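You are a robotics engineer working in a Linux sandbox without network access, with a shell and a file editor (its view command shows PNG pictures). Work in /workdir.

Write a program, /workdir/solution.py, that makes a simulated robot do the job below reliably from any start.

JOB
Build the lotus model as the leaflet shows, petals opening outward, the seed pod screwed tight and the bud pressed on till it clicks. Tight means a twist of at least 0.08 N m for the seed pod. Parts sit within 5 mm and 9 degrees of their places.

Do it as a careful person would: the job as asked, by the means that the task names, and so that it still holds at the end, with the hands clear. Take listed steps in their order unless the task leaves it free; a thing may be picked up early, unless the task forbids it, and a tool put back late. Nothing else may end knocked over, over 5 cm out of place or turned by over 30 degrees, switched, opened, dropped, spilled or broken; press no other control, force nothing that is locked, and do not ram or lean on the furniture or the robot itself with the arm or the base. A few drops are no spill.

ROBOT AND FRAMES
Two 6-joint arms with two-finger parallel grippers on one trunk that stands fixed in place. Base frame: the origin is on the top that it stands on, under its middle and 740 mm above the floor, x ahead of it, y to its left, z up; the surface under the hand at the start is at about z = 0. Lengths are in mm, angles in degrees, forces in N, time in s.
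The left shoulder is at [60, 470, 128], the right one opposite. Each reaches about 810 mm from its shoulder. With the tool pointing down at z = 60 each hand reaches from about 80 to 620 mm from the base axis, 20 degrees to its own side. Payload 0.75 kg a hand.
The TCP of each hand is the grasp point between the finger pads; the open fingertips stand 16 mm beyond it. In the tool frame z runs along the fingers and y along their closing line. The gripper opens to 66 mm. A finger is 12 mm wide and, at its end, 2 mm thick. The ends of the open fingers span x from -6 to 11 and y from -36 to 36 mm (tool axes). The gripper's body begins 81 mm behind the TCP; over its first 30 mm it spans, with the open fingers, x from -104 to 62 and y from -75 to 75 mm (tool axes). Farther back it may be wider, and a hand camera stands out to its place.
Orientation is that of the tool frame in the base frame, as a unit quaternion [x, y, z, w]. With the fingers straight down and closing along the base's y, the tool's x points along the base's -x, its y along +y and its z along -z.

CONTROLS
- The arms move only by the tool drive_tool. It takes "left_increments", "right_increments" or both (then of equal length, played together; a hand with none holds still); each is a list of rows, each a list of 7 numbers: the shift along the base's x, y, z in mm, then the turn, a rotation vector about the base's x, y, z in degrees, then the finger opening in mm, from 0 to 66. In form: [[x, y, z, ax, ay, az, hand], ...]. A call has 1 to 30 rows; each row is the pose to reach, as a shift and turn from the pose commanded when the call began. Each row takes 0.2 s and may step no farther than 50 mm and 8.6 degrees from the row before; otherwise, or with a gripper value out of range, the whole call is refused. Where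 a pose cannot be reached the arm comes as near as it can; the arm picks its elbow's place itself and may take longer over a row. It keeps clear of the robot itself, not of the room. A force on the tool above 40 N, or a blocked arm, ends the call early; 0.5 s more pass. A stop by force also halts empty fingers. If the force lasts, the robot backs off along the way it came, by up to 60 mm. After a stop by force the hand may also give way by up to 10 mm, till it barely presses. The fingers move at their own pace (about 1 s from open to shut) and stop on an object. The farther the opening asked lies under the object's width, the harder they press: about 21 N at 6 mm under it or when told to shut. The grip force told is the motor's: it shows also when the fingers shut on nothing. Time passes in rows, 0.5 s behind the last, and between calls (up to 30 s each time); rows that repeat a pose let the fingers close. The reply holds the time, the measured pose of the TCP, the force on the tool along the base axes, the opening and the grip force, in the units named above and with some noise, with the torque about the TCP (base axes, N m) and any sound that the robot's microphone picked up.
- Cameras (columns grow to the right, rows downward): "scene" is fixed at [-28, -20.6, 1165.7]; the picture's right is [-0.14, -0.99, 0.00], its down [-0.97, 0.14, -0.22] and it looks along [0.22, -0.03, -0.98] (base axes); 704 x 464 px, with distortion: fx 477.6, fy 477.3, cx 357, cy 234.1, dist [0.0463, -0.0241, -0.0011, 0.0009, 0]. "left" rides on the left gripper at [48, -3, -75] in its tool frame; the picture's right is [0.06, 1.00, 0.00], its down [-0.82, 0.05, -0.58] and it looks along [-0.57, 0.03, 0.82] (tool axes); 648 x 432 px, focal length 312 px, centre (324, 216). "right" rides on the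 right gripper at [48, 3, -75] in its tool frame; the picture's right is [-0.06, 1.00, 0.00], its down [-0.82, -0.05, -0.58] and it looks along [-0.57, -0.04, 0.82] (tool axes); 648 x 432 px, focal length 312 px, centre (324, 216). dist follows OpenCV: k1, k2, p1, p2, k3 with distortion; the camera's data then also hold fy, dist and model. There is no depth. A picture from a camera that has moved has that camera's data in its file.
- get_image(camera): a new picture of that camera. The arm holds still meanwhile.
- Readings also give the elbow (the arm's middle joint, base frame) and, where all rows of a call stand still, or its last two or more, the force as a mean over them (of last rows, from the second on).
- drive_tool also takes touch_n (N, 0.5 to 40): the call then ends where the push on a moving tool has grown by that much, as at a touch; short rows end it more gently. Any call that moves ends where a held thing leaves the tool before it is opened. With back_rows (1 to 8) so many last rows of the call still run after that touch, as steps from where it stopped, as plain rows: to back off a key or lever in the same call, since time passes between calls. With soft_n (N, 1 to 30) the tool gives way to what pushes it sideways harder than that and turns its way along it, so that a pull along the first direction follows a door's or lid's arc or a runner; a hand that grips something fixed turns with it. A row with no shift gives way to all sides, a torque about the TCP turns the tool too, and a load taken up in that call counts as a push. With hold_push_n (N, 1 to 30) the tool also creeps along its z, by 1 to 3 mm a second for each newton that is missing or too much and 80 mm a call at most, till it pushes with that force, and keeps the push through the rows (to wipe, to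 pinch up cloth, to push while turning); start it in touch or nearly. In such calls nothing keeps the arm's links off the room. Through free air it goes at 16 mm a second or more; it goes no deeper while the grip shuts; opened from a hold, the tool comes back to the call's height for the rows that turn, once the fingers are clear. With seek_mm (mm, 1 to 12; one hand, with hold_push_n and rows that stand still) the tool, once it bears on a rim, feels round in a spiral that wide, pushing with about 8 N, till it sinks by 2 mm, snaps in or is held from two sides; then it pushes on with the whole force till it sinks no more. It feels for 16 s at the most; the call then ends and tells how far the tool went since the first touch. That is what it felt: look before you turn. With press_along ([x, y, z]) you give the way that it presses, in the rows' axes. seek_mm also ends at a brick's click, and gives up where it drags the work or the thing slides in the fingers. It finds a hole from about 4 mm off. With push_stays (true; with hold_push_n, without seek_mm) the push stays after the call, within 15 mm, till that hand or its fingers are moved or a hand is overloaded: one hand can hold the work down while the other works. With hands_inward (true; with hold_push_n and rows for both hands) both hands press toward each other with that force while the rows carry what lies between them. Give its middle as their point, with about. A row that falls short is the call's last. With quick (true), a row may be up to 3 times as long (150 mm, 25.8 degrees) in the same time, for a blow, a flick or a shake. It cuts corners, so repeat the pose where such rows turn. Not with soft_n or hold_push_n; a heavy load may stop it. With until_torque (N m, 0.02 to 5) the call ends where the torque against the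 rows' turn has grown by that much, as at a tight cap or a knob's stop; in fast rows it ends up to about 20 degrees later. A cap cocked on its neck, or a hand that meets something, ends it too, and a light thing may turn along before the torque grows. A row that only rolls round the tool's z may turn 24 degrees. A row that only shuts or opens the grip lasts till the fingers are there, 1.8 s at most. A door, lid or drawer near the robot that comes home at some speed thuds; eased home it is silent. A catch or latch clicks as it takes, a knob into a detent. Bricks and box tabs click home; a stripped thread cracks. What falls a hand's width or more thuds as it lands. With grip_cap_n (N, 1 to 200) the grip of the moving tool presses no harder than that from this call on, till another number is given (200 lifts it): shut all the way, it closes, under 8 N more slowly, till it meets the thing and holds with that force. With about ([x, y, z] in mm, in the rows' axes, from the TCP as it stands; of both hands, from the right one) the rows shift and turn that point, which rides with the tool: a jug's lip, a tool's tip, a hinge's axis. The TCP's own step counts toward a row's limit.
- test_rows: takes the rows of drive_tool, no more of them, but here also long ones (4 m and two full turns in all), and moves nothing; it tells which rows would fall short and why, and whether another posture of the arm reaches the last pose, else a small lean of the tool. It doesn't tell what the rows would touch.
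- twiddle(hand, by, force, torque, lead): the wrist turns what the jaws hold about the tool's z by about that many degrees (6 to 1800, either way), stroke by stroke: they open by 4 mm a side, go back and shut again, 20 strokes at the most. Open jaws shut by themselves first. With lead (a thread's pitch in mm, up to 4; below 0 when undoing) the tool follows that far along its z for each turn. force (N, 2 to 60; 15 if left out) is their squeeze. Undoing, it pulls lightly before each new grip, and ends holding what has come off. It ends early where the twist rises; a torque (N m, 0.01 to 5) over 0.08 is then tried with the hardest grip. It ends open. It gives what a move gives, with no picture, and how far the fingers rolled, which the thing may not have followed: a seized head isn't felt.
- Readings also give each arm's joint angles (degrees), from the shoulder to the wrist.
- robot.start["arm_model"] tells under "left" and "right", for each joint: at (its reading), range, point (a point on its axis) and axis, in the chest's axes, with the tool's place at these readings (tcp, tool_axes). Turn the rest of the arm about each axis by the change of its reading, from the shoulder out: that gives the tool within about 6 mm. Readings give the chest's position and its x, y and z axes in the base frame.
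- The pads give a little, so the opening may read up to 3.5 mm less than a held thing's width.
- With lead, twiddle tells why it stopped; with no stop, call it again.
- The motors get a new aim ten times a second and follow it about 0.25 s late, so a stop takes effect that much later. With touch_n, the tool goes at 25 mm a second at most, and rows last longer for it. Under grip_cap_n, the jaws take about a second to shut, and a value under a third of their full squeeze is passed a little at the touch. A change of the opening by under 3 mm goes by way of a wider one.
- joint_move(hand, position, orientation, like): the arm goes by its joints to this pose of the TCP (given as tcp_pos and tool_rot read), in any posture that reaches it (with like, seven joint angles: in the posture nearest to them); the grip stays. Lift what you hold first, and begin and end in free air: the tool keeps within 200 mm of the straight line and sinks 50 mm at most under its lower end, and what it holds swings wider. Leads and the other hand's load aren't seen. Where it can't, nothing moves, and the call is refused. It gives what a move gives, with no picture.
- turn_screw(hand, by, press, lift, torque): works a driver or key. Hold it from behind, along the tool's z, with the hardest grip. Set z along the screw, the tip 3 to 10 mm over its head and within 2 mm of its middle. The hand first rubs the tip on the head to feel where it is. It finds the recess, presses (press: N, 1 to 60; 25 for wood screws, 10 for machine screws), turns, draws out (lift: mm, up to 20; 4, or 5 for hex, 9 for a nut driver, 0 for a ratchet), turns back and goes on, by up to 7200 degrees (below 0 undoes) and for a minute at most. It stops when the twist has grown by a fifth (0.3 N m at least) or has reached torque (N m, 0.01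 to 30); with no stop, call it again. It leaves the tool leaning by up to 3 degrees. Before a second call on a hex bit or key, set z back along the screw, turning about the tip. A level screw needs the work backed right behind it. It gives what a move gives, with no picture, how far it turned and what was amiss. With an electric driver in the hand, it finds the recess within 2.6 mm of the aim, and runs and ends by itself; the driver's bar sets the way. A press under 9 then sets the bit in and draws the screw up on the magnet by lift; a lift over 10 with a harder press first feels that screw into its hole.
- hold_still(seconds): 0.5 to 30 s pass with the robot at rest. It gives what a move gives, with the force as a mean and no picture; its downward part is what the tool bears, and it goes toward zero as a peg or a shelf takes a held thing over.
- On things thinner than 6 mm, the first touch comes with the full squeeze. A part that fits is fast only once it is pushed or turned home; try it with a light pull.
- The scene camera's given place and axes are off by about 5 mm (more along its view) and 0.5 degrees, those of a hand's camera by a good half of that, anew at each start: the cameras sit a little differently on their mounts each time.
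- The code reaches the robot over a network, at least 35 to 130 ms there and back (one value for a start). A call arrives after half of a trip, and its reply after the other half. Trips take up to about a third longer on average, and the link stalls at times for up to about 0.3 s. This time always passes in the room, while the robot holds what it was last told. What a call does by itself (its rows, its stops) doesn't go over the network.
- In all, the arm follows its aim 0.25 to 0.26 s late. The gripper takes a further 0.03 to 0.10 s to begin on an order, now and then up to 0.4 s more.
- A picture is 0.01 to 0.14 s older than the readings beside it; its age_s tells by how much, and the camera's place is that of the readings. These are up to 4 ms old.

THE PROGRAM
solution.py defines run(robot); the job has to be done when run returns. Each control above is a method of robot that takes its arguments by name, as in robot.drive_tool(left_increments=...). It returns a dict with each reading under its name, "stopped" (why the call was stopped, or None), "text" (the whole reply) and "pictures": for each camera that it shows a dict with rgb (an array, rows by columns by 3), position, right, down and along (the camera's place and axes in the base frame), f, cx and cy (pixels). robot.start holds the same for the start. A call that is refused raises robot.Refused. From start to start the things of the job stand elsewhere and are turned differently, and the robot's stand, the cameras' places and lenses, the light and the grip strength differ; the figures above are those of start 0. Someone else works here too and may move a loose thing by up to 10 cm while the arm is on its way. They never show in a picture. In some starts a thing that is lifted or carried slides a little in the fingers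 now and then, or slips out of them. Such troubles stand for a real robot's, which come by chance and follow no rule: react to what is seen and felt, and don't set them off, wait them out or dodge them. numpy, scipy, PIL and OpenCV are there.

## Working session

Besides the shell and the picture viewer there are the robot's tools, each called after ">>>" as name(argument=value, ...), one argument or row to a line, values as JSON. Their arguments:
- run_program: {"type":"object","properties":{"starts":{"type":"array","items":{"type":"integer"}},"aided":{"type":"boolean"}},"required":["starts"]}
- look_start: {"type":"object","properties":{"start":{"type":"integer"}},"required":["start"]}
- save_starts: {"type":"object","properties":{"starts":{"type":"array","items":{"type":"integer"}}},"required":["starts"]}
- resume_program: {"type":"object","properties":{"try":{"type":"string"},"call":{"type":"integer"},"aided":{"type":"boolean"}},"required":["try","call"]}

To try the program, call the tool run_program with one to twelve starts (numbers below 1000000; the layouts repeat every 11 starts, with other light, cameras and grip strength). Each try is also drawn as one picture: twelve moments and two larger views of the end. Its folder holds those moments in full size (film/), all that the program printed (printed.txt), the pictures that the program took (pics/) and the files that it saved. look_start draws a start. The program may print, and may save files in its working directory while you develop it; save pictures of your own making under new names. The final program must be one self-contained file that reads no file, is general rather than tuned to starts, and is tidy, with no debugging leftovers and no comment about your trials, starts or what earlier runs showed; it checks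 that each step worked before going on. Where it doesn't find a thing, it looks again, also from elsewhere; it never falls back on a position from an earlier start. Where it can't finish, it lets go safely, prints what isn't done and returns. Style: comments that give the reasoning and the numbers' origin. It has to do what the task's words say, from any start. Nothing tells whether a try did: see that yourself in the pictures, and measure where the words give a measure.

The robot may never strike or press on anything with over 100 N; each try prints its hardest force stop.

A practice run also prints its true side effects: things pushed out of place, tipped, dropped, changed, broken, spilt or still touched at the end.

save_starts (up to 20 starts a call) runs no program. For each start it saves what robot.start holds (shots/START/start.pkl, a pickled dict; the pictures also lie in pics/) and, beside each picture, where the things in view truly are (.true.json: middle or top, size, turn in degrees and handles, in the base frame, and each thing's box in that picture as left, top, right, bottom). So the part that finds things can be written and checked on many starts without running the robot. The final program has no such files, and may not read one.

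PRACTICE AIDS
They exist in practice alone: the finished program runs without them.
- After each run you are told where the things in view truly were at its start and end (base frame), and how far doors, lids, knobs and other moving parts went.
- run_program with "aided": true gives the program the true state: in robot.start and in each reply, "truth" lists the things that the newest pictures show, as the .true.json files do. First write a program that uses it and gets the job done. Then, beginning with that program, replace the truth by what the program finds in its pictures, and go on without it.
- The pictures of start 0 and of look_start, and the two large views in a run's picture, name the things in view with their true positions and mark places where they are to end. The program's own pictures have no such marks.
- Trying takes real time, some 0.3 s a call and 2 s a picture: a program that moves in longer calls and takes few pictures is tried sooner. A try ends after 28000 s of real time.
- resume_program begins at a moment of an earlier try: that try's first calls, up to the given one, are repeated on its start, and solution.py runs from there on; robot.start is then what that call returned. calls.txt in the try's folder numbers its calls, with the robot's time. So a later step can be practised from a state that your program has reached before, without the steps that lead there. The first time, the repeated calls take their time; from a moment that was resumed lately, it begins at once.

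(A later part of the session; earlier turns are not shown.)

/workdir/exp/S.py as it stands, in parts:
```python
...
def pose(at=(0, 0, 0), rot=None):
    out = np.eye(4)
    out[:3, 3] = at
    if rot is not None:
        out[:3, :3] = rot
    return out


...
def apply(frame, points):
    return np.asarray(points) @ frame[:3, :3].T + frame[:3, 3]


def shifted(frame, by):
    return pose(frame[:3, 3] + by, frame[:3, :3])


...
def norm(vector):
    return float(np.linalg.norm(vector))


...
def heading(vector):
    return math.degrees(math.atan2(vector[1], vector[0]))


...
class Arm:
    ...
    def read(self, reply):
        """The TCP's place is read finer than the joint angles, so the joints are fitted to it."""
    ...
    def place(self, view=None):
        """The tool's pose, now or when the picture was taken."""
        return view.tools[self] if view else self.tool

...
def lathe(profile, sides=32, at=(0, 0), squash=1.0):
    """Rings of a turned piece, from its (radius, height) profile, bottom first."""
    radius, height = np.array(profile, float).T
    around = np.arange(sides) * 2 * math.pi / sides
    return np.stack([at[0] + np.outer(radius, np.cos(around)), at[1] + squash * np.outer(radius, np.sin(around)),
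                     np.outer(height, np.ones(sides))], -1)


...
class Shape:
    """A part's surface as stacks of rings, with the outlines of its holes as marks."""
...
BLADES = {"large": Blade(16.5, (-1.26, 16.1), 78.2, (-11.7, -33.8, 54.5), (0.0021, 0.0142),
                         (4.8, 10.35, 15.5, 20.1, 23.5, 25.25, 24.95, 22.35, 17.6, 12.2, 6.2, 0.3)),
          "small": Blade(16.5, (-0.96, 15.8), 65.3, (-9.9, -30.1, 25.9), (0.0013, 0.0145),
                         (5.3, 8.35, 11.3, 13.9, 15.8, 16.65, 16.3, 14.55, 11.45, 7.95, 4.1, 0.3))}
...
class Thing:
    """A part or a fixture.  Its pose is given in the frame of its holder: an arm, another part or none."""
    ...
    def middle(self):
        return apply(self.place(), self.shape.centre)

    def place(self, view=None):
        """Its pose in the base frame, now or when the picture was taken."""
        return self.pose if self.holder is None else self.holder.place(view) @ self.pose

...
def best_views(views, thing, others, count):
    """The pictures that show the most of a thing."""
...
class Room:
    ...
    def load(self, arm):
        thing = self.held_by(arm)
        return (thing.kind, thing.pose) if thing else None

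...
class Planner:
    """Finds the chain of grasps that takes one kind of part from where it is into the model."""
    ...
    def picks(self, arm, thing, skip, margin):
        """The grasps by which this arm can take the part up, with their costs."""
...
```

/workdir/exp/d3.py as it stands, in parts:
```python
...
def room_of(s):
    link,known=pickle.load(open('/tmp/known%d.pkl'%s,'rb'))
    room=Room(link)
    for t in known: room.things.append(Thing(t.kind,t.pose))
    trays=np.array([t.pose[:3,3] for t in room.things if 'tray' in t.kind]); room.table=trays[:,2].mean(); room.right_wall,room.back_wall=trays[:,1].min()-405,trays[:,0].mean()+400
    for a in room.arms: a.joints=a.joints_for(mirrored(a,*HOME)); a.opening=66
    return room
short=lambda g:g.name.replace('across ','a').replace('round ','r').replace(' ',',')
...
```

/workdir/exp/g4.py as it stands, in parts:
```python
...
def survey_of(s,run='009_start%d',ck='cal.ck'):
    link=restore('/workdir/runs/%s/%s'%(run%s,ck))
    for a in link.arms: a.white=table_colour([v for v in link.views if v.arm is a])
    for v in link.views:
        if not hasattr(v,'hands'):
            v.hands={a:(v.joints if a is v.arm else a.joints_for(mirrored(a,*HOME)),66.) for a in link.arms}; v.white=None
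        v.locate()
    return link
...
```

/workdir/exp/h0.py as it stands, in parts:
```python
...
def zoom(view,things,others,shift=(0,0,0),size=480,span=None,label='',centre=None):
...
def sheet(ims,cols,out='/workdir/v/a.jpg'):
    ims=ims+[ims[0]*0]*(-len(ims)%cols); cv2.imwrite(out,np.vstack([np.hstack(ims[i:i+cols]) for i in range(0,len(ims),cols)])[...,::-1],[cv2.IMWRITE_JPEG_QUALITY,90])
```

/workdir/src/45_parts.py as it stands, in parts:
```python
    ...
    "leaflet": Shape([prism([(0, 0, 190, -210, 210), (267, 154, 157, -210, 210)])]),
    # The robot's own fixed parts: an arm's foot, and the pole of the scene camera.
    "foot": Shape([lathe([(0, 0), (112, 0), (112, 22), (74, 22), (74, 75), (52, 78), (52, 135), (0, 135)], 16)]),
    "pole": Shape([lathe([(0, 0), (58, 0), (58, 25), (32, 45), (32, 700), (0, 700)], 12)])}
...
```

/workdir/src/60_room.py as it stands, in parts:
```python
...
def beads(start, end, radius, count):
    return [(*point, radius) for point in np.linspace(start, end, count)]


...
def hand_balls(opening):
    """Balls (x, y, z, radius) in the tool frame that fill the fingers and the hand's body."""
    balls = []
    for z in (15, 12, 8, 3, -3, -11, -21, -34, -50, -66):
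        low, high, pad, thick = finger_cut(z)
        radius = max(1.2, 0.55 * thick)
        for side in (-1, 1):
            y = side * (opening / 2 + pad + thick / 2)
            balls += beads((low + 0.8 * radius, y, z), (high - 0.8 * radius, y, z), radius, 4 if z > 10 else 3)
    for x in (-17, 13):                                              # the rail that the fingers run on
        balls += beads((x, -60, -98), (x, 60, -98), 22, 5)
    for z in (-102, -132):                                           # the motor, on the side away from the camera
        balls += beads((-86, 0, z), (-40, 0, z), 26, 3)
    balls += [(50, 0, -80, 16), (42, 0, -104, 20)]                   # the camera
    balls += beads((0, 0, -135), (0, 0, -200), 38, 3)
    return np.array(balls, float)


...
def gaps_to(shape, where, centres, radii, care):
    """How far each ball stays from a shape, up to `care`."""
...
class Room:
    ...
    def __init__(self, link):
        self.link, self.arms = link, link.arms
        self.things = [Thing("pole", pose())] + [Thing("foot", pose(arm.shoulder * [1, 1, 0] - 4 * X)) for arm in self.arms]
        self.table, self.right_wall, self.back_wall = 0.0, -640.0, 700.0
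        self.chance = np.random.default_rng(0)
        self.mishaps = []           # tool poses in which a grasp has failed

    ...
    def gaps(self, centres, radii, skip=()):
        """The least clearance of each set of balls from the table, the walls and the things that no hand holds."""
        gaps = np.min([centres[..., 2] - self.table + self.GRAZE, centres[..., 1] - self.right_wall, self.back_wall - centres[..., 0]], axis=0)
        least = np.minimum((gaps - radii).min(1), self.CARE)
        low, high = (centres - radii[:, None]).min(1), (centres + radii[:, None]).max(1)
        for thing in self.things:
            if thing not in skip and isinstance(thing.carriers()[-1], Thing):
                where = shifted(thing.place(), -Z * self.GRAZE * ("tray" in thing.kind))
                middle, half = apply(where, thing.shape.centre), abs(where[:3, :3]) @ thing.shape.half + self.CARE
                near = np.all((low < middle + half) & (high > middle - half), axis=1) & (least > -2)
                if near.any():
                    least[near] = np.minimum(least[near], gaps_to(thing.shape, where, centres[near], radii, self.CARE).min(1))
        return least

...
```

View /workdir/v/a.jpg

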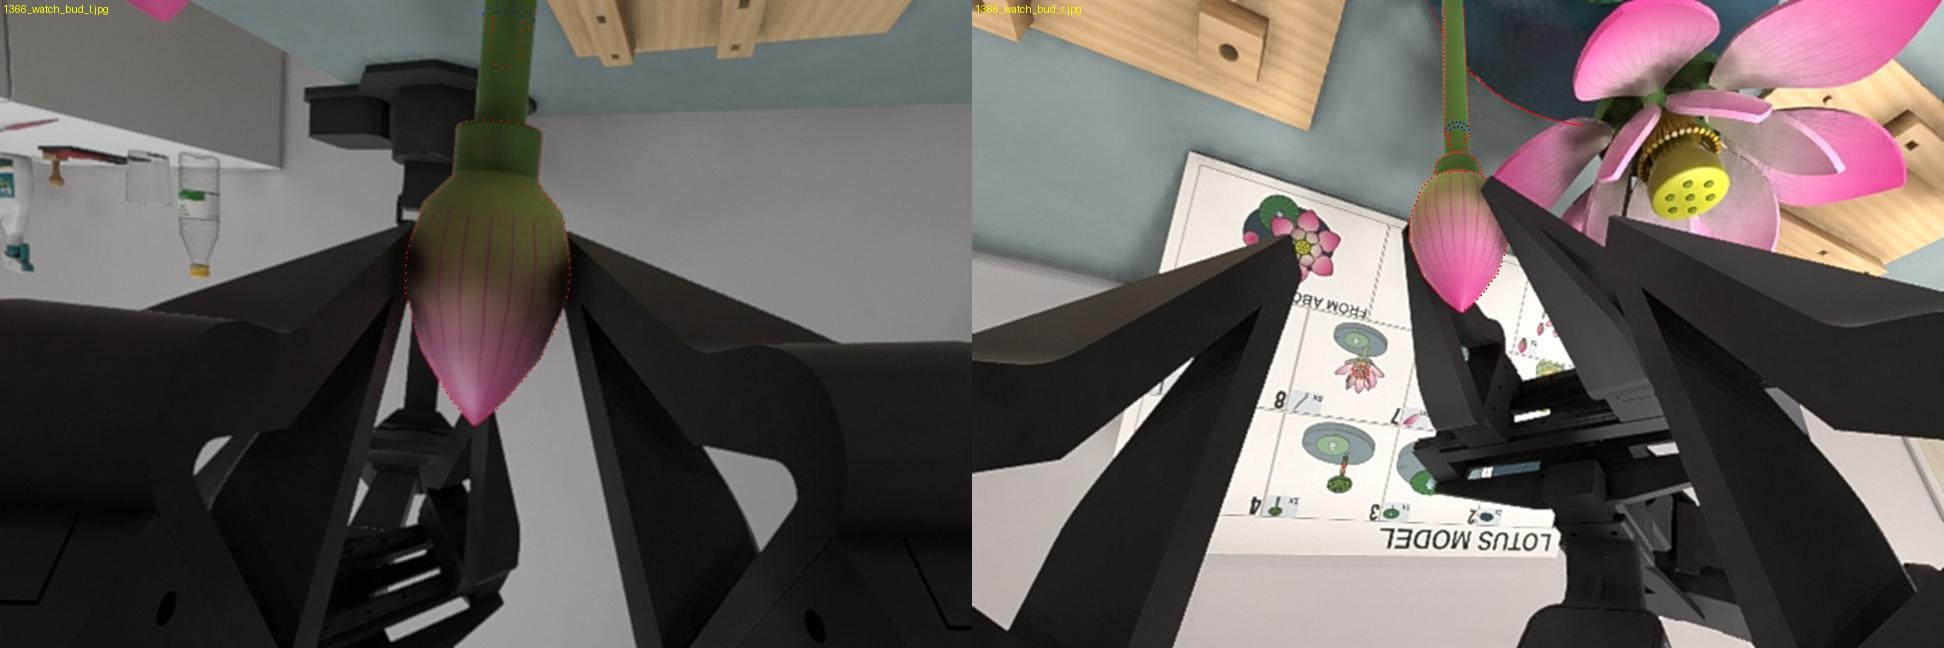

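```bash
cd /workdir && awk '$1>=1195 && $1<=1345' runs/014_start36/log.txt | cut -c1-230 | grep -v "  sight" | tail -60
```

```text
1230  2114   watch 0.81 0.56 foot=[ 1.88 -0.45 -0.85] held=[-0.1 -0.   0.1  0.2 -0.2  0.3] base=[-0.3 -0.1  0.3 -0.1] shift=[-1.4 -1.1 -0. ]
1235  2119   watch 0.84 0.54 foot=[ 0.99 -0.18 -1.36] held=[ 0.6  1.  -1.4  0.   0.5 -2.4] base=[ 0.  -0.2  0.2  0.5] shift=[-1.2 -1.  -0.2]
1235  2119   sits stalk 0.84 149 [ 0.99 -0.18 -1.36] [ 0.52 -0.15 -2.39]
1235  2119 plan left [ 138. -113.   28.] round 0 30 0 cost=0.29 brushed=0
1241  2133   at grasp 0.66 [ 0.8  -0.44 -0.31 -0.04 -0.37  0.03]
1243  2135   gripped round 0 30 0 opening=30.4 width=33.2
1245  2137 next left fit=0.03 relay=inf grasp=None at=None
1246  2140 lookout [ 34.24   4.82  87.92  40.3   74.52 -76.83] drag=[0. 0. 0.]
1250  2145   watch 0.81 0.70 foot=[ 1.38 -0.52 37.27] held=[-0.  -0.5  1.3 -0.3 -0.1  2.3] base=[-0.7  0.5 -0.5  0.3] shift=[ 0.1 -0.2 -0.2]
1250  2145   watch 0.73 0.83 0.69 foot=[ 1.63 -0.28 37.44] held=[-0.  -0.  -0.   0.1  0.   0.1] base=[ 0.1 -0.2 -0.2 -0. ] shift=[ 0.1 -0.5  0.5]
1253  2150   watch 0.72 0.82 0.69 foot=[ 0.22 -0.26 15.65] held=[-0.   0.   0.  -0.1  0.1 -0.1] base=[ 0.3  0.2 -0.  -0. ] shift=[-0.  -0.9  0.8]
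1254  2152   peck 0 [0. 0.] felt=[ 0.69 -0.39  2.79]
1256  2152   watch 0.70 0.86 0.69 foot=[-0.08 -0.27  2.84] held=[ 0.   0.  -0.  -0.1 -0.  -0.1] base=[-0.3 -0.3 -0.1  0. ] shift=[-0.  -0.2  0.6]
1257  2154   pressing [-0.31 -0.24  1.19] 
1258  2155    reply drive_tool None {'heard': 'snap'}
1258  2155   pressing [ 0.38  0.18 -0.03] snap
1259  2156   pressing [ 0.26  0.23 -0.05] snap
1260  2158   pressing [-0.24 -0.9   0.02] snap
1261  2159   pressing [ 0.29  0.51 -0.  ] snap
1262  2160   pressing [ 0.23  0.32 -0.13] snap
1263  2161   pressing [-1.15 -1.1  -0.09] snap
1264  2162   pressing [-1.42 -1.35 -0.25] snap
1265  2164   pressing [-0.75 -1.85 -0.5 ] snap
1268  2169 TROUBLE the bud did not click where=click_home:2039 < run:2086 < mount:2234 < build:2273
1272  2173 next left fit=0.03 relay=inf grasp=None at=None
1274  2178 lookout [ 58.32 -14.8  109.82   3.1   43.69  -2.33] drag=[0. 0. 0.]
1278  2182   watch 0.60 0.83 foot=[ 0.06  0.56 31.8 ] held=[-0.4 -0.   0.1 -0.  -0.3  0.1] base=[ 1.  -0.8  1.  -0.1] shift=[ 0.2  0.6 -0.5]
1278  2182   watch 0.72 0.60 0.81 foot=[-0.47 -0.19 31.82] held=[-0.   0.   0.  -0.3  0.1 -0.4] base=[-0.5 -0.1 -0.3 -0. ] shift=[0.5 0.  0.3]
1281  2186   watch 0.70 0.73 0.82 foot=[-0.38 -0.39 14.79] held=[ 0.  -0.  -0.   0.1 -0.1  0.2] base=[-0.2  0.1 -0.2  0. ] shift=[ 0.9  0.7 -0.2]
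1282  2188   peck 0 [0. 0.] felt=[-0.21 -0.08  2.78]
1284  2188   watch 0.68 0.84 0.82 foot=[-0.06 -0.2   2.77] held=[-0.   0.   0.  -0.1  0.  -0.2] base=[ 0.2  0.2 -0.   0. ] shift=[0.4 0.5 0.1]
1285  2190   pressing [-0.26 -0.19 -0.53] 
1286  2192   pressing [-0.4  -0.72 -0.64] 
1287  2193   pressing [-0.53 -1.22 -0.62] 
1288  2194   pressing [-0.38 -1.31 -0.73] 
1289  2195   pressing [-0.28 -1.28 -0.83] 
1290  2196   pressing [-0.36 -1.31 -0.87] 
1291  2198   pressing [-0.38 -1.09 -0.9 ] 
1292  2199   pressing [-0.37  0.42 -0.98] 
1293  2200   pressing [ 0.06  1.05 -0.89] 
1296  2206 TROUBLE the bud did not click where=click_home:2039 < run:2086 < mount:2234 < build:2273
1300  2209 next left fit=0.03 relay=inf grasp=None at=None
1302  2213 lookout [ 58.25 -14.29 109.24   3.16  43.76  -2.42] drag=[0. 0. 0.]
1306  2218   watch 0.62 0.79 foot=[ 0.65  0.08 33.49] held=[ 0.3 -0.   0.1  0.   0.2 -0.1] base=[ 0.4  0.9  0.1 -0.6] shift=[ 0.2  0.1 -0.5]
1306  2218   watch 0.70 0.61 0.80 foot=[-0.69 -0.57 34.44] held=[ 0.  0. -0.  0.  0.  0.] base=[-0.4 -0.2 -0.3  0. ] shift=[0.6 0.2 0. ]
1309  2221   watch 0.68 0.77 0.81 foot=[ 0.02 -0.1  12.52] held=[ 0.  0. -0. -0. -0. -0.] base=[ 0.1 -0.2 -0.2  0.2] shift=[ 0.7  0.7 -0. ]
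1310  2224   peck 0 [0. 0.] felt=[-0.14 -0.31  3.43]
1312  2224   watch 0.68 0.82 0.80 foot=[0.11 0.03 3.76] held=[-0.  -0.   0.  -0.  -0.  -0.2] base=[ 0.   0.1 -0.  -0. ] shift=[ 0.6  0.5 -0. ]
1313  2226   pressing [-0.18 -0.63  0.  ] 
1314  2227   pressing [-0.28 -0.91 -0.11] 
1315  2228   pressing [-1.54 -1.98 -0.46] 
1316  2230   pressing [-1.89 -1.59 -0.52] 
1317  2231   pressing [-1.56 -0.1  -0.52] 
1318  2232   pressing [-0.81  1.16 -0.37] 
1319  2233   pressing [ 0.06  1.17 -0.5 ] 
1320  2234   pressing [ 0.07 -0.37 -0.74] 
1321  2236   pressing [ 0.45 -1.32 -0.85] 
1324  2241 TROUBLE the bud did not click where=click_home:2039 < run:2086 < mount:2234 < build:2273
1345  2281 found; missing []
1345  2281 plan left [178. 280.  15.] round 0 60 0 cost=0.95 brushed=0
```

```bash
cd /workdir && export OMP_NUM_THREADS=1 OPENBLAS_NUM_THREADS=1 && python3 - <<'EOF'
def sub(f,a,b):
    s=open(f).read(); assert s.count(a)==1,(f,a,s.count(a)); open(f,'w').write(s.replace(a,b))
sub('src/45_parts.py','''    # The robot's own fixed parts: an arm's foot, and the pole of the scene camera.
    "foot": Shape([lathe([(0, 0), (112, 0), (112, 22), (74, 22), (74, 75), (52, 78), (52, 135), (0, 135)], 16)]),''',
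'''    # The robot's own fixed parts: the room round an arm's foot that test_rows keeps a hand out of, and the camera's pole.
    "foot": Shape([lathe([(0, 0), (108, 0), (113, 35), (114, 85), (57, 87), (57, 152), (0, 152)], 24)]),''')
sub('src/60_room.py','pose(arm.shoulder * [1, 1, 0] - 4 * X)','pose(arm.shoulder * [1, 1, 0] + 4.5 * X)')
sub('src/60_room.py','beads((x, -60, -98), (x, 60, -98), 22, 5)','beads((x, -60, -98), (x, 60, -98), 25, 5)')
sub('src/60_room.py','''    for z in (-102, -132):                                           # the motor, on the side away from the camera
        balls += beads((-86, 0, z), (-40, 0, z), 26, 3)
    balls += [(50, 0, -80, 16), (42, 0, -104, 20)]                   # the camera
    balls += beads((0, 0, -135), (0, 0, -200), 38, 3)''','''    for z in (-102, -132):                                           # the motor, on the side away from the camera
        balls += beads((-84, 0, z), (-40, 0, z), 35, 3)
    balls += [(50, 0, -80, 19), (42, 0, -104, 23)]                   # the camera
    balls += beads((0, 0, -135), (0, 0, -200), 41, 3)''')
sub('src/60_room.py','''        gaps = np.min([centres[..., 2] - self.table + self.GRAZE, centres[..., 1] - self.right_wall, self.back_wall - centres[..., 0]], axis=0)''',
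'''        lifted = centres + np.outer(radii < 3, Z * self.GRAZE)
        gaps = np.min([lifted[..., 2] - self.table, centres[..., 1] - self.right_wall, self.back_wall - centres[..., 0]], axis=0)''')
sub('src/60_room.py','''                where = shifted(thing.place(), -Z * self.GRAZE * ("tray" in thing.kind))
''','''                where, balls = thing.place(), lifted if "tray" in thing.kind else centres
''')
sub('src/60_room.py','gaps_to(thing.shape, where, centres[near], radii, self.CARE)','gaps_to(thing.shape, where, balls[near], radii, self.CARE)')
EOF
python3 build.py; ls /tmp/known*; (cd exp; python3 d3.py 11 12 13 14 15 16 > /tmp/p1.txt 2>&1 & python3 d3.py 17 18 19 20 21 > /tmp/p2.txt 2>&1; wait); cat /tmp/p1.txt /tmp/p2.txt
```

```text
/tmp/known11.pkl
/tmp/known12.pkl
/tmp/known13.pkl
/tmp/known14.pkl
/tmp/known15.pkl
/tmp/known16.pkl
/tmp/known17.pkl
/tmp/known18.pkl
/tmp/known19.pkl
/tmp/known20.pkl
/tmp/known21.pkl
L 0 9s leaf r r1,-150,0 > r0,30,0 l1.0 (1s); stem l r0,15,30 l0.3 (1s); ring r r0,0,0 r0.0 (0s); pod r r0,0,0 r0.0 (0s); large l a0.55,1,0,1,8 > flat,1,-30 r0.7 (0s); large l a0.55,-1,-15,1,8 > flat,-1,0 r0.0 (0s); large l a0.65,1,-15,1,8 > flat,1,0 r0.1 (0s); large l a0.55,1,0,1,5 > flat,1,-30 r0.7 (0s); large l a0.45,-1,-30,1,8 > flat,-1,60 r3.2 (0s); large r! tab,1,-60,1,5 > flat,-1,30 l0.7 (0s); small r a0.55,-1,-15,1,5 > flat,1,0 l0.0 (1s); small r tab,-1,-15,1,5 > flat,1,0 l0.0 (1s); small r tab,-1,-15,1,2 > flat,-1,-30 l0.7 (0s); small r a0.55,1,15,1,3 > end,0,0 > flat,1,0 r0.0 (0s); small r tab,1,-15,1,2 > a0.55,-1,0,-1,8 > flat,1,0 r0.0 (1s); small FAIL (0s); stalk r r0,30,0 r0.0 (1s); bud r r0,75,0 r1.8 (1s)
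L 1 7s leaf r r0,0,0 r0.0 (1s); stem l r0,0,0 l0.1 (0s); ring r r0,30,0 r0.8 (0s); pod l r0,105,0 > r1,-90,0 > r0,0,0 l0.0 (0s); large l a0.55,-1,0,1,8 > flat,1,0 r0.0 (0s); large r a0.55,-1,0,1,8 > flat,1,0 l0.0 (0s); large l a0.55,1,-15,1,8 > flat,-1,15 r0.4 (0s); large l a0.55,1,15,1,8 > end,180,0 > flat,-1,0 l0.0 (0s); large l a0.55,-1,-15,1,8 > end,0,0 > flat,-1,15 l0.2 (0s); large l tab,1,-30,1,2 > end,0,0 > flat,1,-45 l1.7 (1s); small r a0.55,-1,15,1,5 > flat,1,-30 l0.7 (1s); small r a0.55,1,-15,1,5 > flat,1,0 l0.0 (1s); small r a0.55,1,-15,1,5 > flat,1,0 l0.0 (0s); small r tab,1,-15,1,5 > flat,-1,0 l0.0 (0s); small r tab,-1,0,1,2 > flat,-1,30 l0.9 (0s); small FAIL (0s); stalk r r0,30,0 r0.0 (0s); bud l r0,45,0 l0.1 (0s)
L 2 8s leaf r r0,0,0 r0.0 (0s); stem l r0,0,45 l0.2 (0s); ring r r0,15,0 r0.2 (0s); pod l r0,0,0 l0.3 (0s); large l a0.55,1,0,1,8 > flat,1,-30 r0.7 (0s); large l a0.55,1,-15,1,8 > flat,1,0 r0.0 (1s); large l a0.55,1,-15,1,8 > flat,-1,0 r0.0 (0s); large l a0.55,1,-15,1,8 > flat,-1,45 r2.5 (0s); large l a0.55,1,0,1,8 > flat,1,-45 r3.9 (0s); large l a0.55,-1,0,1,3 > end,180,0 > flat,-1,0 l0.0 (0s); small r a0.55,-1,-15,1,8 > flat,1,0 l0.0 (1s); small r tab,1,-15,1,2 > flat,1,0 l0.0 (1s); small r tab,1,-30,1,2 > flat,-1,-15 l0.2 (0s); small r tab,1,-30,1,2 > flat,1,15 l0.2 (0s); small r! tab,1,-15,1,2 > a0.55,1,-15,-1,8 > flat,1,0 r0.0 (1s); small r! a0.65,-1,45,1,3 > end,0,0 > flat,1,15 r0.2 (1s); stalk r r0,30,0 r0.0 (0s); bud r r0,30,0 r0.0 (0s)
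L 3 8s leaf r r0,0,0 r0.0 (0s); stem l r0,0,30 l0.1 (0s); ring r r0,15,0 r0.4 (0s); pod l r0,90,0 > r1,-90,0 > r0,0,0 l0.0 (0s); large l a0.55,1,0,1,8 > flat,1,-30 r0.7 (0s); large l a0.55,-1,0,1,8 > flat,1,0 r0.0 (0s); large l a0.55,-1,0,1,8 > flat,-1,-15 r0.4 (0s); large l a0.55,1,0,1,8 > end,180,0 > flat,-1,0 l0.0 (0s); large l a0.55,1,15,1,8 > end,0,-40 > flat,1,-15 l0.5 (1s); large l tab,1,-30,1,5 > flat,-1,60 r3.4 (0s); small r a0.55,1,0,1,5 > flat,1,-30 l0.7 (1s); small r a0.55,-1,0,1,5 > flat,1,0 l0.0 (1s); small r tab,-1,-15,1,2 > flat,-1,0 l0.0 (1s); small r tab,-1,-15,1,2 > flat,1,0 l0.0 (0s); small r a0.55,-1,0,1,3 > flat,1,-30 l0.9 (0s); small l! tab,-1,-45,1,5 > end,180,0 > flat,-1,30 l1.0 (1s); stalk r r0,30,0 r0.0 (0s); bud l r0,30,0 l0.0 (0s)
L 4 6s leaf r r0,30,0 r1.5 (0s); stem l r0,0,30 l0.2 (0s); ring r r0,30,0 r0.8 (0s); pod l r0,0,0 l0.3 (0s); large l a0.55,-1,0,1,8 > flat,1,0 r0.0 (0s); large l a0.55,1,0,1,8 > flat,-1,30 r0.7 (0s); large l a0.55,1,0,1,8 > flat,-1,-45 r1.7 (0s); large l tab,-1,-45,1,5 > flat,1,45 r1.7 (0s); large l a0.65,-1,15,1,5 > end,180,0 > flat,-1,0 l0.0 (0s); large l a0.55,1,-15,1,3 > end,180,0 > flat,-1,-30 l0.7 (0s); small r tab,1,-15,1,5 > flat,1,0 l0.0 (1s); small r a0.55,1,-15,1,5 > flat,1,0 l0.0 (1s); small r a0.45,1,-15,1,5 > flat,-1,0 l0.0 (0s); small r tab,1,-15,1,2 > flat,1,15 l0.3 (0s); small r tab,-1,-15,1,2 > flat,1,-30 l2.6 (0s); small r a0.55,1,-15,1,3 > end,180,0 > flat,1,15 r0.4 (0s); stalk r r0,30,0 r0.0 (0s); bud r r0,-120,0 > r0,30,0 l0.0 (0s)
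L 5 8s leaf r r0,30,0 r1.0 (0s); stem l r0,15,0 l0.0 (1s); ring r r0,30,0 r0.8 (0s); pod l r0,0,0 l0.0 (0s); large l a0.55,1,0,1,8 > flat,1,-30 r0.7 (0s); large l a0.55,1,0,1,8 > flat,1,30 r0.7 (0s); large l a0.55,-1,0,1,8 > flat,-1,0 r0.0 (0s); large l a0.55,-1,-15,1,8 > end,0,0 > flat,-1,0 l0.0 (0s); large l a0.55,1,-15,1,8 > end,0,0 > flat,1,0 l0.0 (0s); large l a0.55,1,15,1,8 > end,180,0 > flat,-1,-15 l0.2 (0s); small r a0.55,1,-15,1,5 > flat,1,0 l0.0 (1s); small r a0.55,-1,0,1,5 > flat,1,0 l0.0 (1s); small r a0.55,1,15,1,5 > end,180,0 > flat,1,0 r0.0 (1s); small r a0.55,1,-15,1,5 > flat,-1,0 l0.0 (0s); small r a0.55,1,0,1,5 > flat,1,-30 l0.7 (0s); small r tab,1,-30,1,2 > end,180,0 > flat,1,15 r0.2 (0s); stalk r r0,30,0 r0.0 (0s); bud r r0,30,0 r0.0 (0s)
L 6 13s leaf r r0,0,0 r0.0 (2s); stem l r0,15,0 l0.0 (1s); ring r r0,15,0 r0.2 (0s); pod FAIL (2s); large l a0.55,1,0,1,8 > flat,1,-30 r0.7 (1s); large l a0.55,-1,0,1,8 > flat,1,0 r0.0 (1s); large l a0.55,1,0,1,8 > flat,-1,-30 r0.7 (1s); large l a0.55,-1,-15,1,8 > flat,1,-45 r1.8 (0s); large l a0.55,1,-15,1,8 > end,0,0 > flat,-1,0 l0.0 (0s); large l a0.55,1,0,1,8 > end,0,0 > flat,1,-60 l2.9 (1s); small r a0.55,-1,15,1,5 > flat,1,-30 l0.7 (1s); small r a0.55,-1,15,1,5 > flat,-1,-30 l0.7 (1s); small r a0.55,-1,0,1,5 > flat,1,0 l0.0 (1s); small r a0.55,1,-15,1,5 > flat,1,15 l0.2 (1s); small r a0.55,-1,30,1,5 > end,0,0 > flat,1,0 r0.0 (0s); small r tab,-1,-15,1,2 > a0.55,-1,-15,-1,8 > flat,1,15 r0.2 (1s); stalk r r0,30,0 r0.0 (0s); bud r r0,60,0 r0.7 (0s)
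L 7 7s leaf r r0,-30,0 r1.0 (0s); stem l r0,0,0 l0.1 (0s); ring r r0,30,0 r0.8 (0s); pod l r0,0,0 l0.0 (0s); large l a0.55,-1,0,1,8 > flat,1,0 r0.0 (1s); large l a0.55,1,0,1,8 > flat,-1,30 r1.2 (1s); large l a0.55,1,0,1,8 > flat,-1,-45 r1.7 (0s); large l a0.55,1,0,1,8 > flat,1,45 r1.7 (0s); large l a0.55,-1,-15,1,8 > end,0,0 > flat,-1,0 l0.0 (0s); large l tab,-1,-45,1,5 > end,180,0 > flat,-1,-15 l0.2 (0s); small r a0.55,1,0,1,5 > flat,1,-30 l0.7 (1s); small r a0.55,-1,0,1,5 > flat,1,0 l0.0 (1s); small l a0.55,-1,15,1,5 > flat,-1,-30 r0.7 (0s); small r tab,-1,-30,1,5 > flat,-1,0 l0.0 (0s); small r a0.55,1,-15,1,3 > flat,1,15 l0.2 (0s); small r! tab,-1,0,1,5 > a0.55,1,-15,-1,8 > flat,1,15 r0.4 (1s); stalk r r0,45,0 r0.9 (0s); bud l r0,30,0 l0.0 (0s)
L 8 7s leaf l r0,-15,0 l0.2 (0s); stem l r0,0,0 l0.1 (1s); ring r r0,30,0 r0.8 (0s); pod l r0,0,0 l0.0 (0s); large l flat,1,0 l0.0 (1s); large l a0.55,-1,0,1,8 > flat,1,-15 r0.2 (1s); large l a0.55,-1,0,1,8 > flat,1,15 r0.2 (0s); large l a0.55,1,0,1,8 > end,180,0 > flat,-1,0 l0.0 (1s); large l tab,1,-45,1,5 > flat,1,-60 r3.5 (0s); large l a0.45,-1,-45,1,8 > end,180,0 > flat,-1,-30 l0.7 (1s); small r a0.45,-1,0,1,8 > flat,1,0 l0.0 (1s); small l a0.55,-1,-15,1,5 > flat,1,0 r0.0 (1s); small r a0.55,1,-15,1,5 > flat,1,0 l0.0 (0s); small r a0.45,1,-15,1,5 > flat,-1,0 l0.0 (0s); small r tab,-1,-30,1,2 > flat,1,-30 l0.8 (0s); small r a0.65,-1,-30,1,3 > flat,-1,30 l2.9 (0s); stalk r r0,45,0 r0.1 (0s); bud r r0,45,0 r0.1 (0s)
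L 9 7s leaf r r0,0,0 r0.0 (0s); stem l r0,15,0 l0.0 (0s); ring r r0,15,0 r0.2 (0s); pod FAIL (0s); large l a0.55,-1,0,1,8 > flat,1,0 r0.0 (0s); large l a0.55,-1,0,1,8 > flat,-1,0 r0.0 (0s); large l a0.55,1,0,1,8 > flat,1,-30 r0.7 (0s); large l a0.55,-1,-15,1,8 > flat,1,-45 r2.8 (0s); large l a0.55,1,-30,1,8 > flat,1,60 r2.9 (0s); large l tab,-1,-15,1,5 > a0.55,1,-15,-1,8 > flat,-1,0 l0.0 (0s); small r a0.55,1,-15,1,5 > flat,1,0 l0.0 (1s); small r a0.45,1,-15,1,8 > flat,1,0 l0.0 (1s); small r a0.55,1,-15,1,5 > flat,1,15 l0.2 (0s); small r tab,-1,-15,1,2 > flat,-1,-15 l0.3 (1s); small r a0.55,1,15,1,5 > end,0,0 > flat,1,0 r0.0 (0s); small r tab,-1,-15,1,2 > a0.55,1,15,-1,8 > flat,1,15 r0.2 (1s); stalk r r0,30,0 r0.0 (0s); bud r r0,30,0 r0.0 (0s)
L 10 10s leaf r r0,0,0 r0.0 (0s); stem l r0,15,0 l0.0 (0s); ring r r0,15,0 r0.4 (0s); pod l r0,0,0 l0.5 (0s); large l a0.55,1,0,1,8 > flat,1,-30 r0.7 (0s); large l a0.55,1,0,1,8 > flat,1,30 r0.7 (0s); large l a0.55,-1,0,1,8 > flat,-1,0 r0.0 (0s); large l a0.55,1,0,1,8 > end,0,0 > flat,-1,0 l0.0 (1s); large l a0.55,-1,15,1,8 > end,180,0 > flat,1,-30 l0.7 (2s); large l a0.55,-1,15,1,5 > end,180,0 > flat,1,-45 l2.7 (1s); small r a0.55,1,0,1,5 > flat,1,-30 l0.7 (1s); small r a0.55,1,0,1,5 > flat,1,-30 l0.7 (1s); small r tab,1,15,-1,2 > flat,-1,-15 l0.2 (1s); small r a0.55,-1,0,1,5 > flat,1,15 l0.2 (1s); small r a0.55,1,-15,1,3 > end,180,0 > flat,1,0 r0.0 (1s); small FAIL (0s); stalk r r0,30,0 r0.0 (1s); bud r r0,30,0 r0.0 (1s)
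```

```bash
cd /workdir && export OMP_NUM_THREADS=1 OPENBLAS_NUM_THREADS=1 && cat exp/g4.py | head -40; cat > exp/d4.py <<'EOF'
from d3 import *
for s in map(int,sys.argv[1:]):
    room=room_of(s)
    for t in room.things:
        if t.kind in BLADES:
            P=Planner.__new__(Planner); P.room=room; P.kind=t.kind
            same=[o for o in room.things if o.kind==t.kind]
            res=[]
            for skip,margin in (([t],.8),([o for o in room.things if o.kind in BLADES and (o.kind=='large' or t.kind=='small')],.8),([o for o in room.things if o.kind in BLADES],-1)):
                f=[(c,g) for arm in room.arms for c,g in P.picks(arm,t,skip,margin)]
                res.append('%3d %-18s'%(len(f),'%.1f %s'%min((c,short(g)) for c,g in f) if f else ''))
            sp=apply(t.pose,BLADES[t.kind].spine[[0,50,100]]); rad=min(norm((sp[1]-a.shoulder)[:2]) for a in room.arms)
            if 'v' in os.environ.get('V','') or res[0].startswith('  0') or float(res[0].split()[1])>4:
                print('L',s%11,t.kind,t.middle.round(),'r %.0f'%rad,'tab z %.0f mid z %.0f tip z %.0f'%(t.pose[2,3],sp[1,2],sp[2,2]),'head %.0f'%heading(sp[2]-sp[0]),'roll %.0f'%(np.degrees(np.arcsin(t.pose[2,1]))),'|',' | '.join(res))
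EOF
sed -i '1i import os' exp/d4.py; cd exp; python3 d4.py 11 12 13 14 15 16 17 18 19 20 21
```

```text
from g0 import *
def survey_of(s,run='009_start%d',ck='cal.ck'):
    link=restore('/workdir/runs/%s/%s'%(run%s,ck))
    for a in link.arms: a.white=table_colour([v for v in link.views if v.arm is a])
    for v in link.views:
        if not hasattr(v,'hands'):
            v.hands={a:(v.joints if a is v.arm else a.joints_for(mirrored(a,*HOME)),66.) for a in link.arms}; v.white=None
        v.locate()
    return link
def drawer(things,others=(),spacing=1.5):
    def draw(t,proj,v):
        for th in things:
            T=th.place(v); p,a,k=th.shape.outline(apply(inverse(T),v.eye),spacing); P=apply(T,p)
            ok=unhidden(v.eye,P+2*unit(v.eye-P),blockers(v,[o for o in others if o is not th]))
            for q,kk in zip(proj(P[ok]),k[ok]):
                if 0<=q[0]<t.shape[1]-1 and 0<=q[1]<t.shape[0]-1: t[int(q[1]+.5),int(q[0]+.5)]=[(255,0,0),(0,0,255),(0,255,255)][kk]
    return draw
def whole(views,things,out,cols=3,s=.8,others=()):
    d=drawer(things,others,2.5); tiles=[]
    for v in views:
        t=cv2.resize(v.rgb,None,fx=s,fy=s); d(t,lambda p:(v.project(p)+.5)*s-.5,v); tiles.append(t)
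    while len(tiles)%cols: tiles.append(np.zeros_like(tiles[0]))
    cv2.imwrite(out,np.vstack([np.hstack(tiles[i:i+cols]) for i in range(0,len(tiles),cols)])[...,::-1])
L 0 large [178.  47.   8.] r 436 tab z 4 mid z 9 tip z 12 head 65 roll -31 |   2 4.7 tab,1,-60,1,5  |   2 4.7 tab,1,-60,1,5  |  13 3.3 tab,1,-60,1,5 
L 0 small [ 450. -352.    3.] r 414 tab z 1 mid z 2 tip z 5 head 29 roll -2 |   0                    |   0                    |   0                   
L 0 small [ 226. -539.    4.] r 173 tab z 3 mid z 3 tip z 5 head -178 roll -19 |   7 4.3 tab,1,-15,1,2  |   8 4.3 tab,1,-15,1,2  |  18 3.1 tab,1,-15,1,2 
L 1 small [491. -39.   2.] r 611 tab z -0 mid z 2 tip z 5 head -34 roll 1 |   8 4.1 tab,1,15,1,2   |   8 4.1 tab,1,15,1,2   |  11 3.0 tab,1,15,1,2  
L 1 large [195. 388.   3.] r 158 tab z 0 mid z 4 tip z 5 head -119 roll -1 |   2 5.5 tab,1,-30,1,2  |   2 5.5 tab,1,-30,1,2  |  12 4.0 tab,1,-30,1,2 
L 1 small [ 485. -198.    8.] r 502 tab z 0 mid z 8 tip z 16 head 152 roll -1 |   5 4.2 a0.55,1,30,1,5 |  19 3.3 a0.65,1,30,1,5 |  33 2.4 a0.65,1,30,1,5
L 2 large [483. 101.   5.] r 559 tab z 3 mid z 6 tip z 7 head 87 roll 6 |   2 5.8 a0.55,-1,0,1,3 |   2 5.8 a0.55,-1,0,1,3 |  13 3.5 a0.55,-1,0,1,5
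L 2 small [ 404. -355.   13.] r 365 tab z 11 mid z 13 tip z 16 head 87 roll -0 |   0                    |   0                    |   2 6.1 tab,1,-15,1,2 
L 2 small [ 211. -458.    4.] r 153 tab z 2 mid z 4 tip z 7 head 86 roll -0 |   0                    |   0                    |   1 8.2 a0.65,-1,45,1,3
L 3 small [463.   8.   1.] r 606 tab z -1 mid z 0 tip z 3 head 143 roll -1 |   0                    |   0                    |   2 5.6 tab,-1,-45,1,5
L 7 small [ 320. -238.   11.] r 345 tab z 9 mid z 10 tip z 13 head -88 roll 0 |   0                    |   0                    |  22 5.0 tab,-1,-15,1,5
L 8 large [196. 377.   3.] r 163 tab z 1 mid z 4 tip z 6 head -154 roll -1 |   4 6.1 a0.45,1,-30,1,5 |  20 2.2 a0.45,-1,-45,1,8 |  32 1.9 a0.45,-1,-45,1,8
L 8 small [ 391. -289.   18.] r 384 tab z 26 mid z 16 tip z 10 head 50 roll 13 |  17 4.2 a0.65,-1,-30,1,3 |  17 4.2 a0.65,-1,-30,1,3 |  39 3.0 a0.65,-1,-30,1,5
L 10 small [487. -53.   3.] r 596 tab z 1 mid z 2 tip z 5 head 143 roll -1 |   0                    |   0                    |  10 4.6 a0.55,-1,30,1,8
```

```bash
cd /workdir/exp && export OMP_NUM_THREADS=1 OPENBLAS_NUM_THREADS=1 && cat > d5.py <<'EOF'
from d3 import *
from h0 import zoom,sheet
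ims=[]
for s,at in ((11,(450,-352,3)),(13,(404,-355,13)),(13,(211,-458,4)),(14,(463,8,1)),(18,(320,-238,11)),(21,(487,-53,3)),(12,(491,-39,2)),(13,(483,101,5))):
    link=survey_of(s); _,known=pickle.load(open('/tmp/known%d.pkl'%s,'rb')); ts=[Thing(t.kind,t.pose) for t in known]
    t=min(ts,key=lambda t:norm(t.middle-at))
    for v in link.views: v.shift=np.zeros(3)
    v=best_views(link.views,t,ts,3)[0]
    ims.append(zoom(v,[t],ts,size=450,span=110*v.f/norm(t.middle-v.eye),label='L%d %s'%(s%11,at)))
sheet(ims,4)
EOF
python3 d5.py
```

```text
(no output)
```

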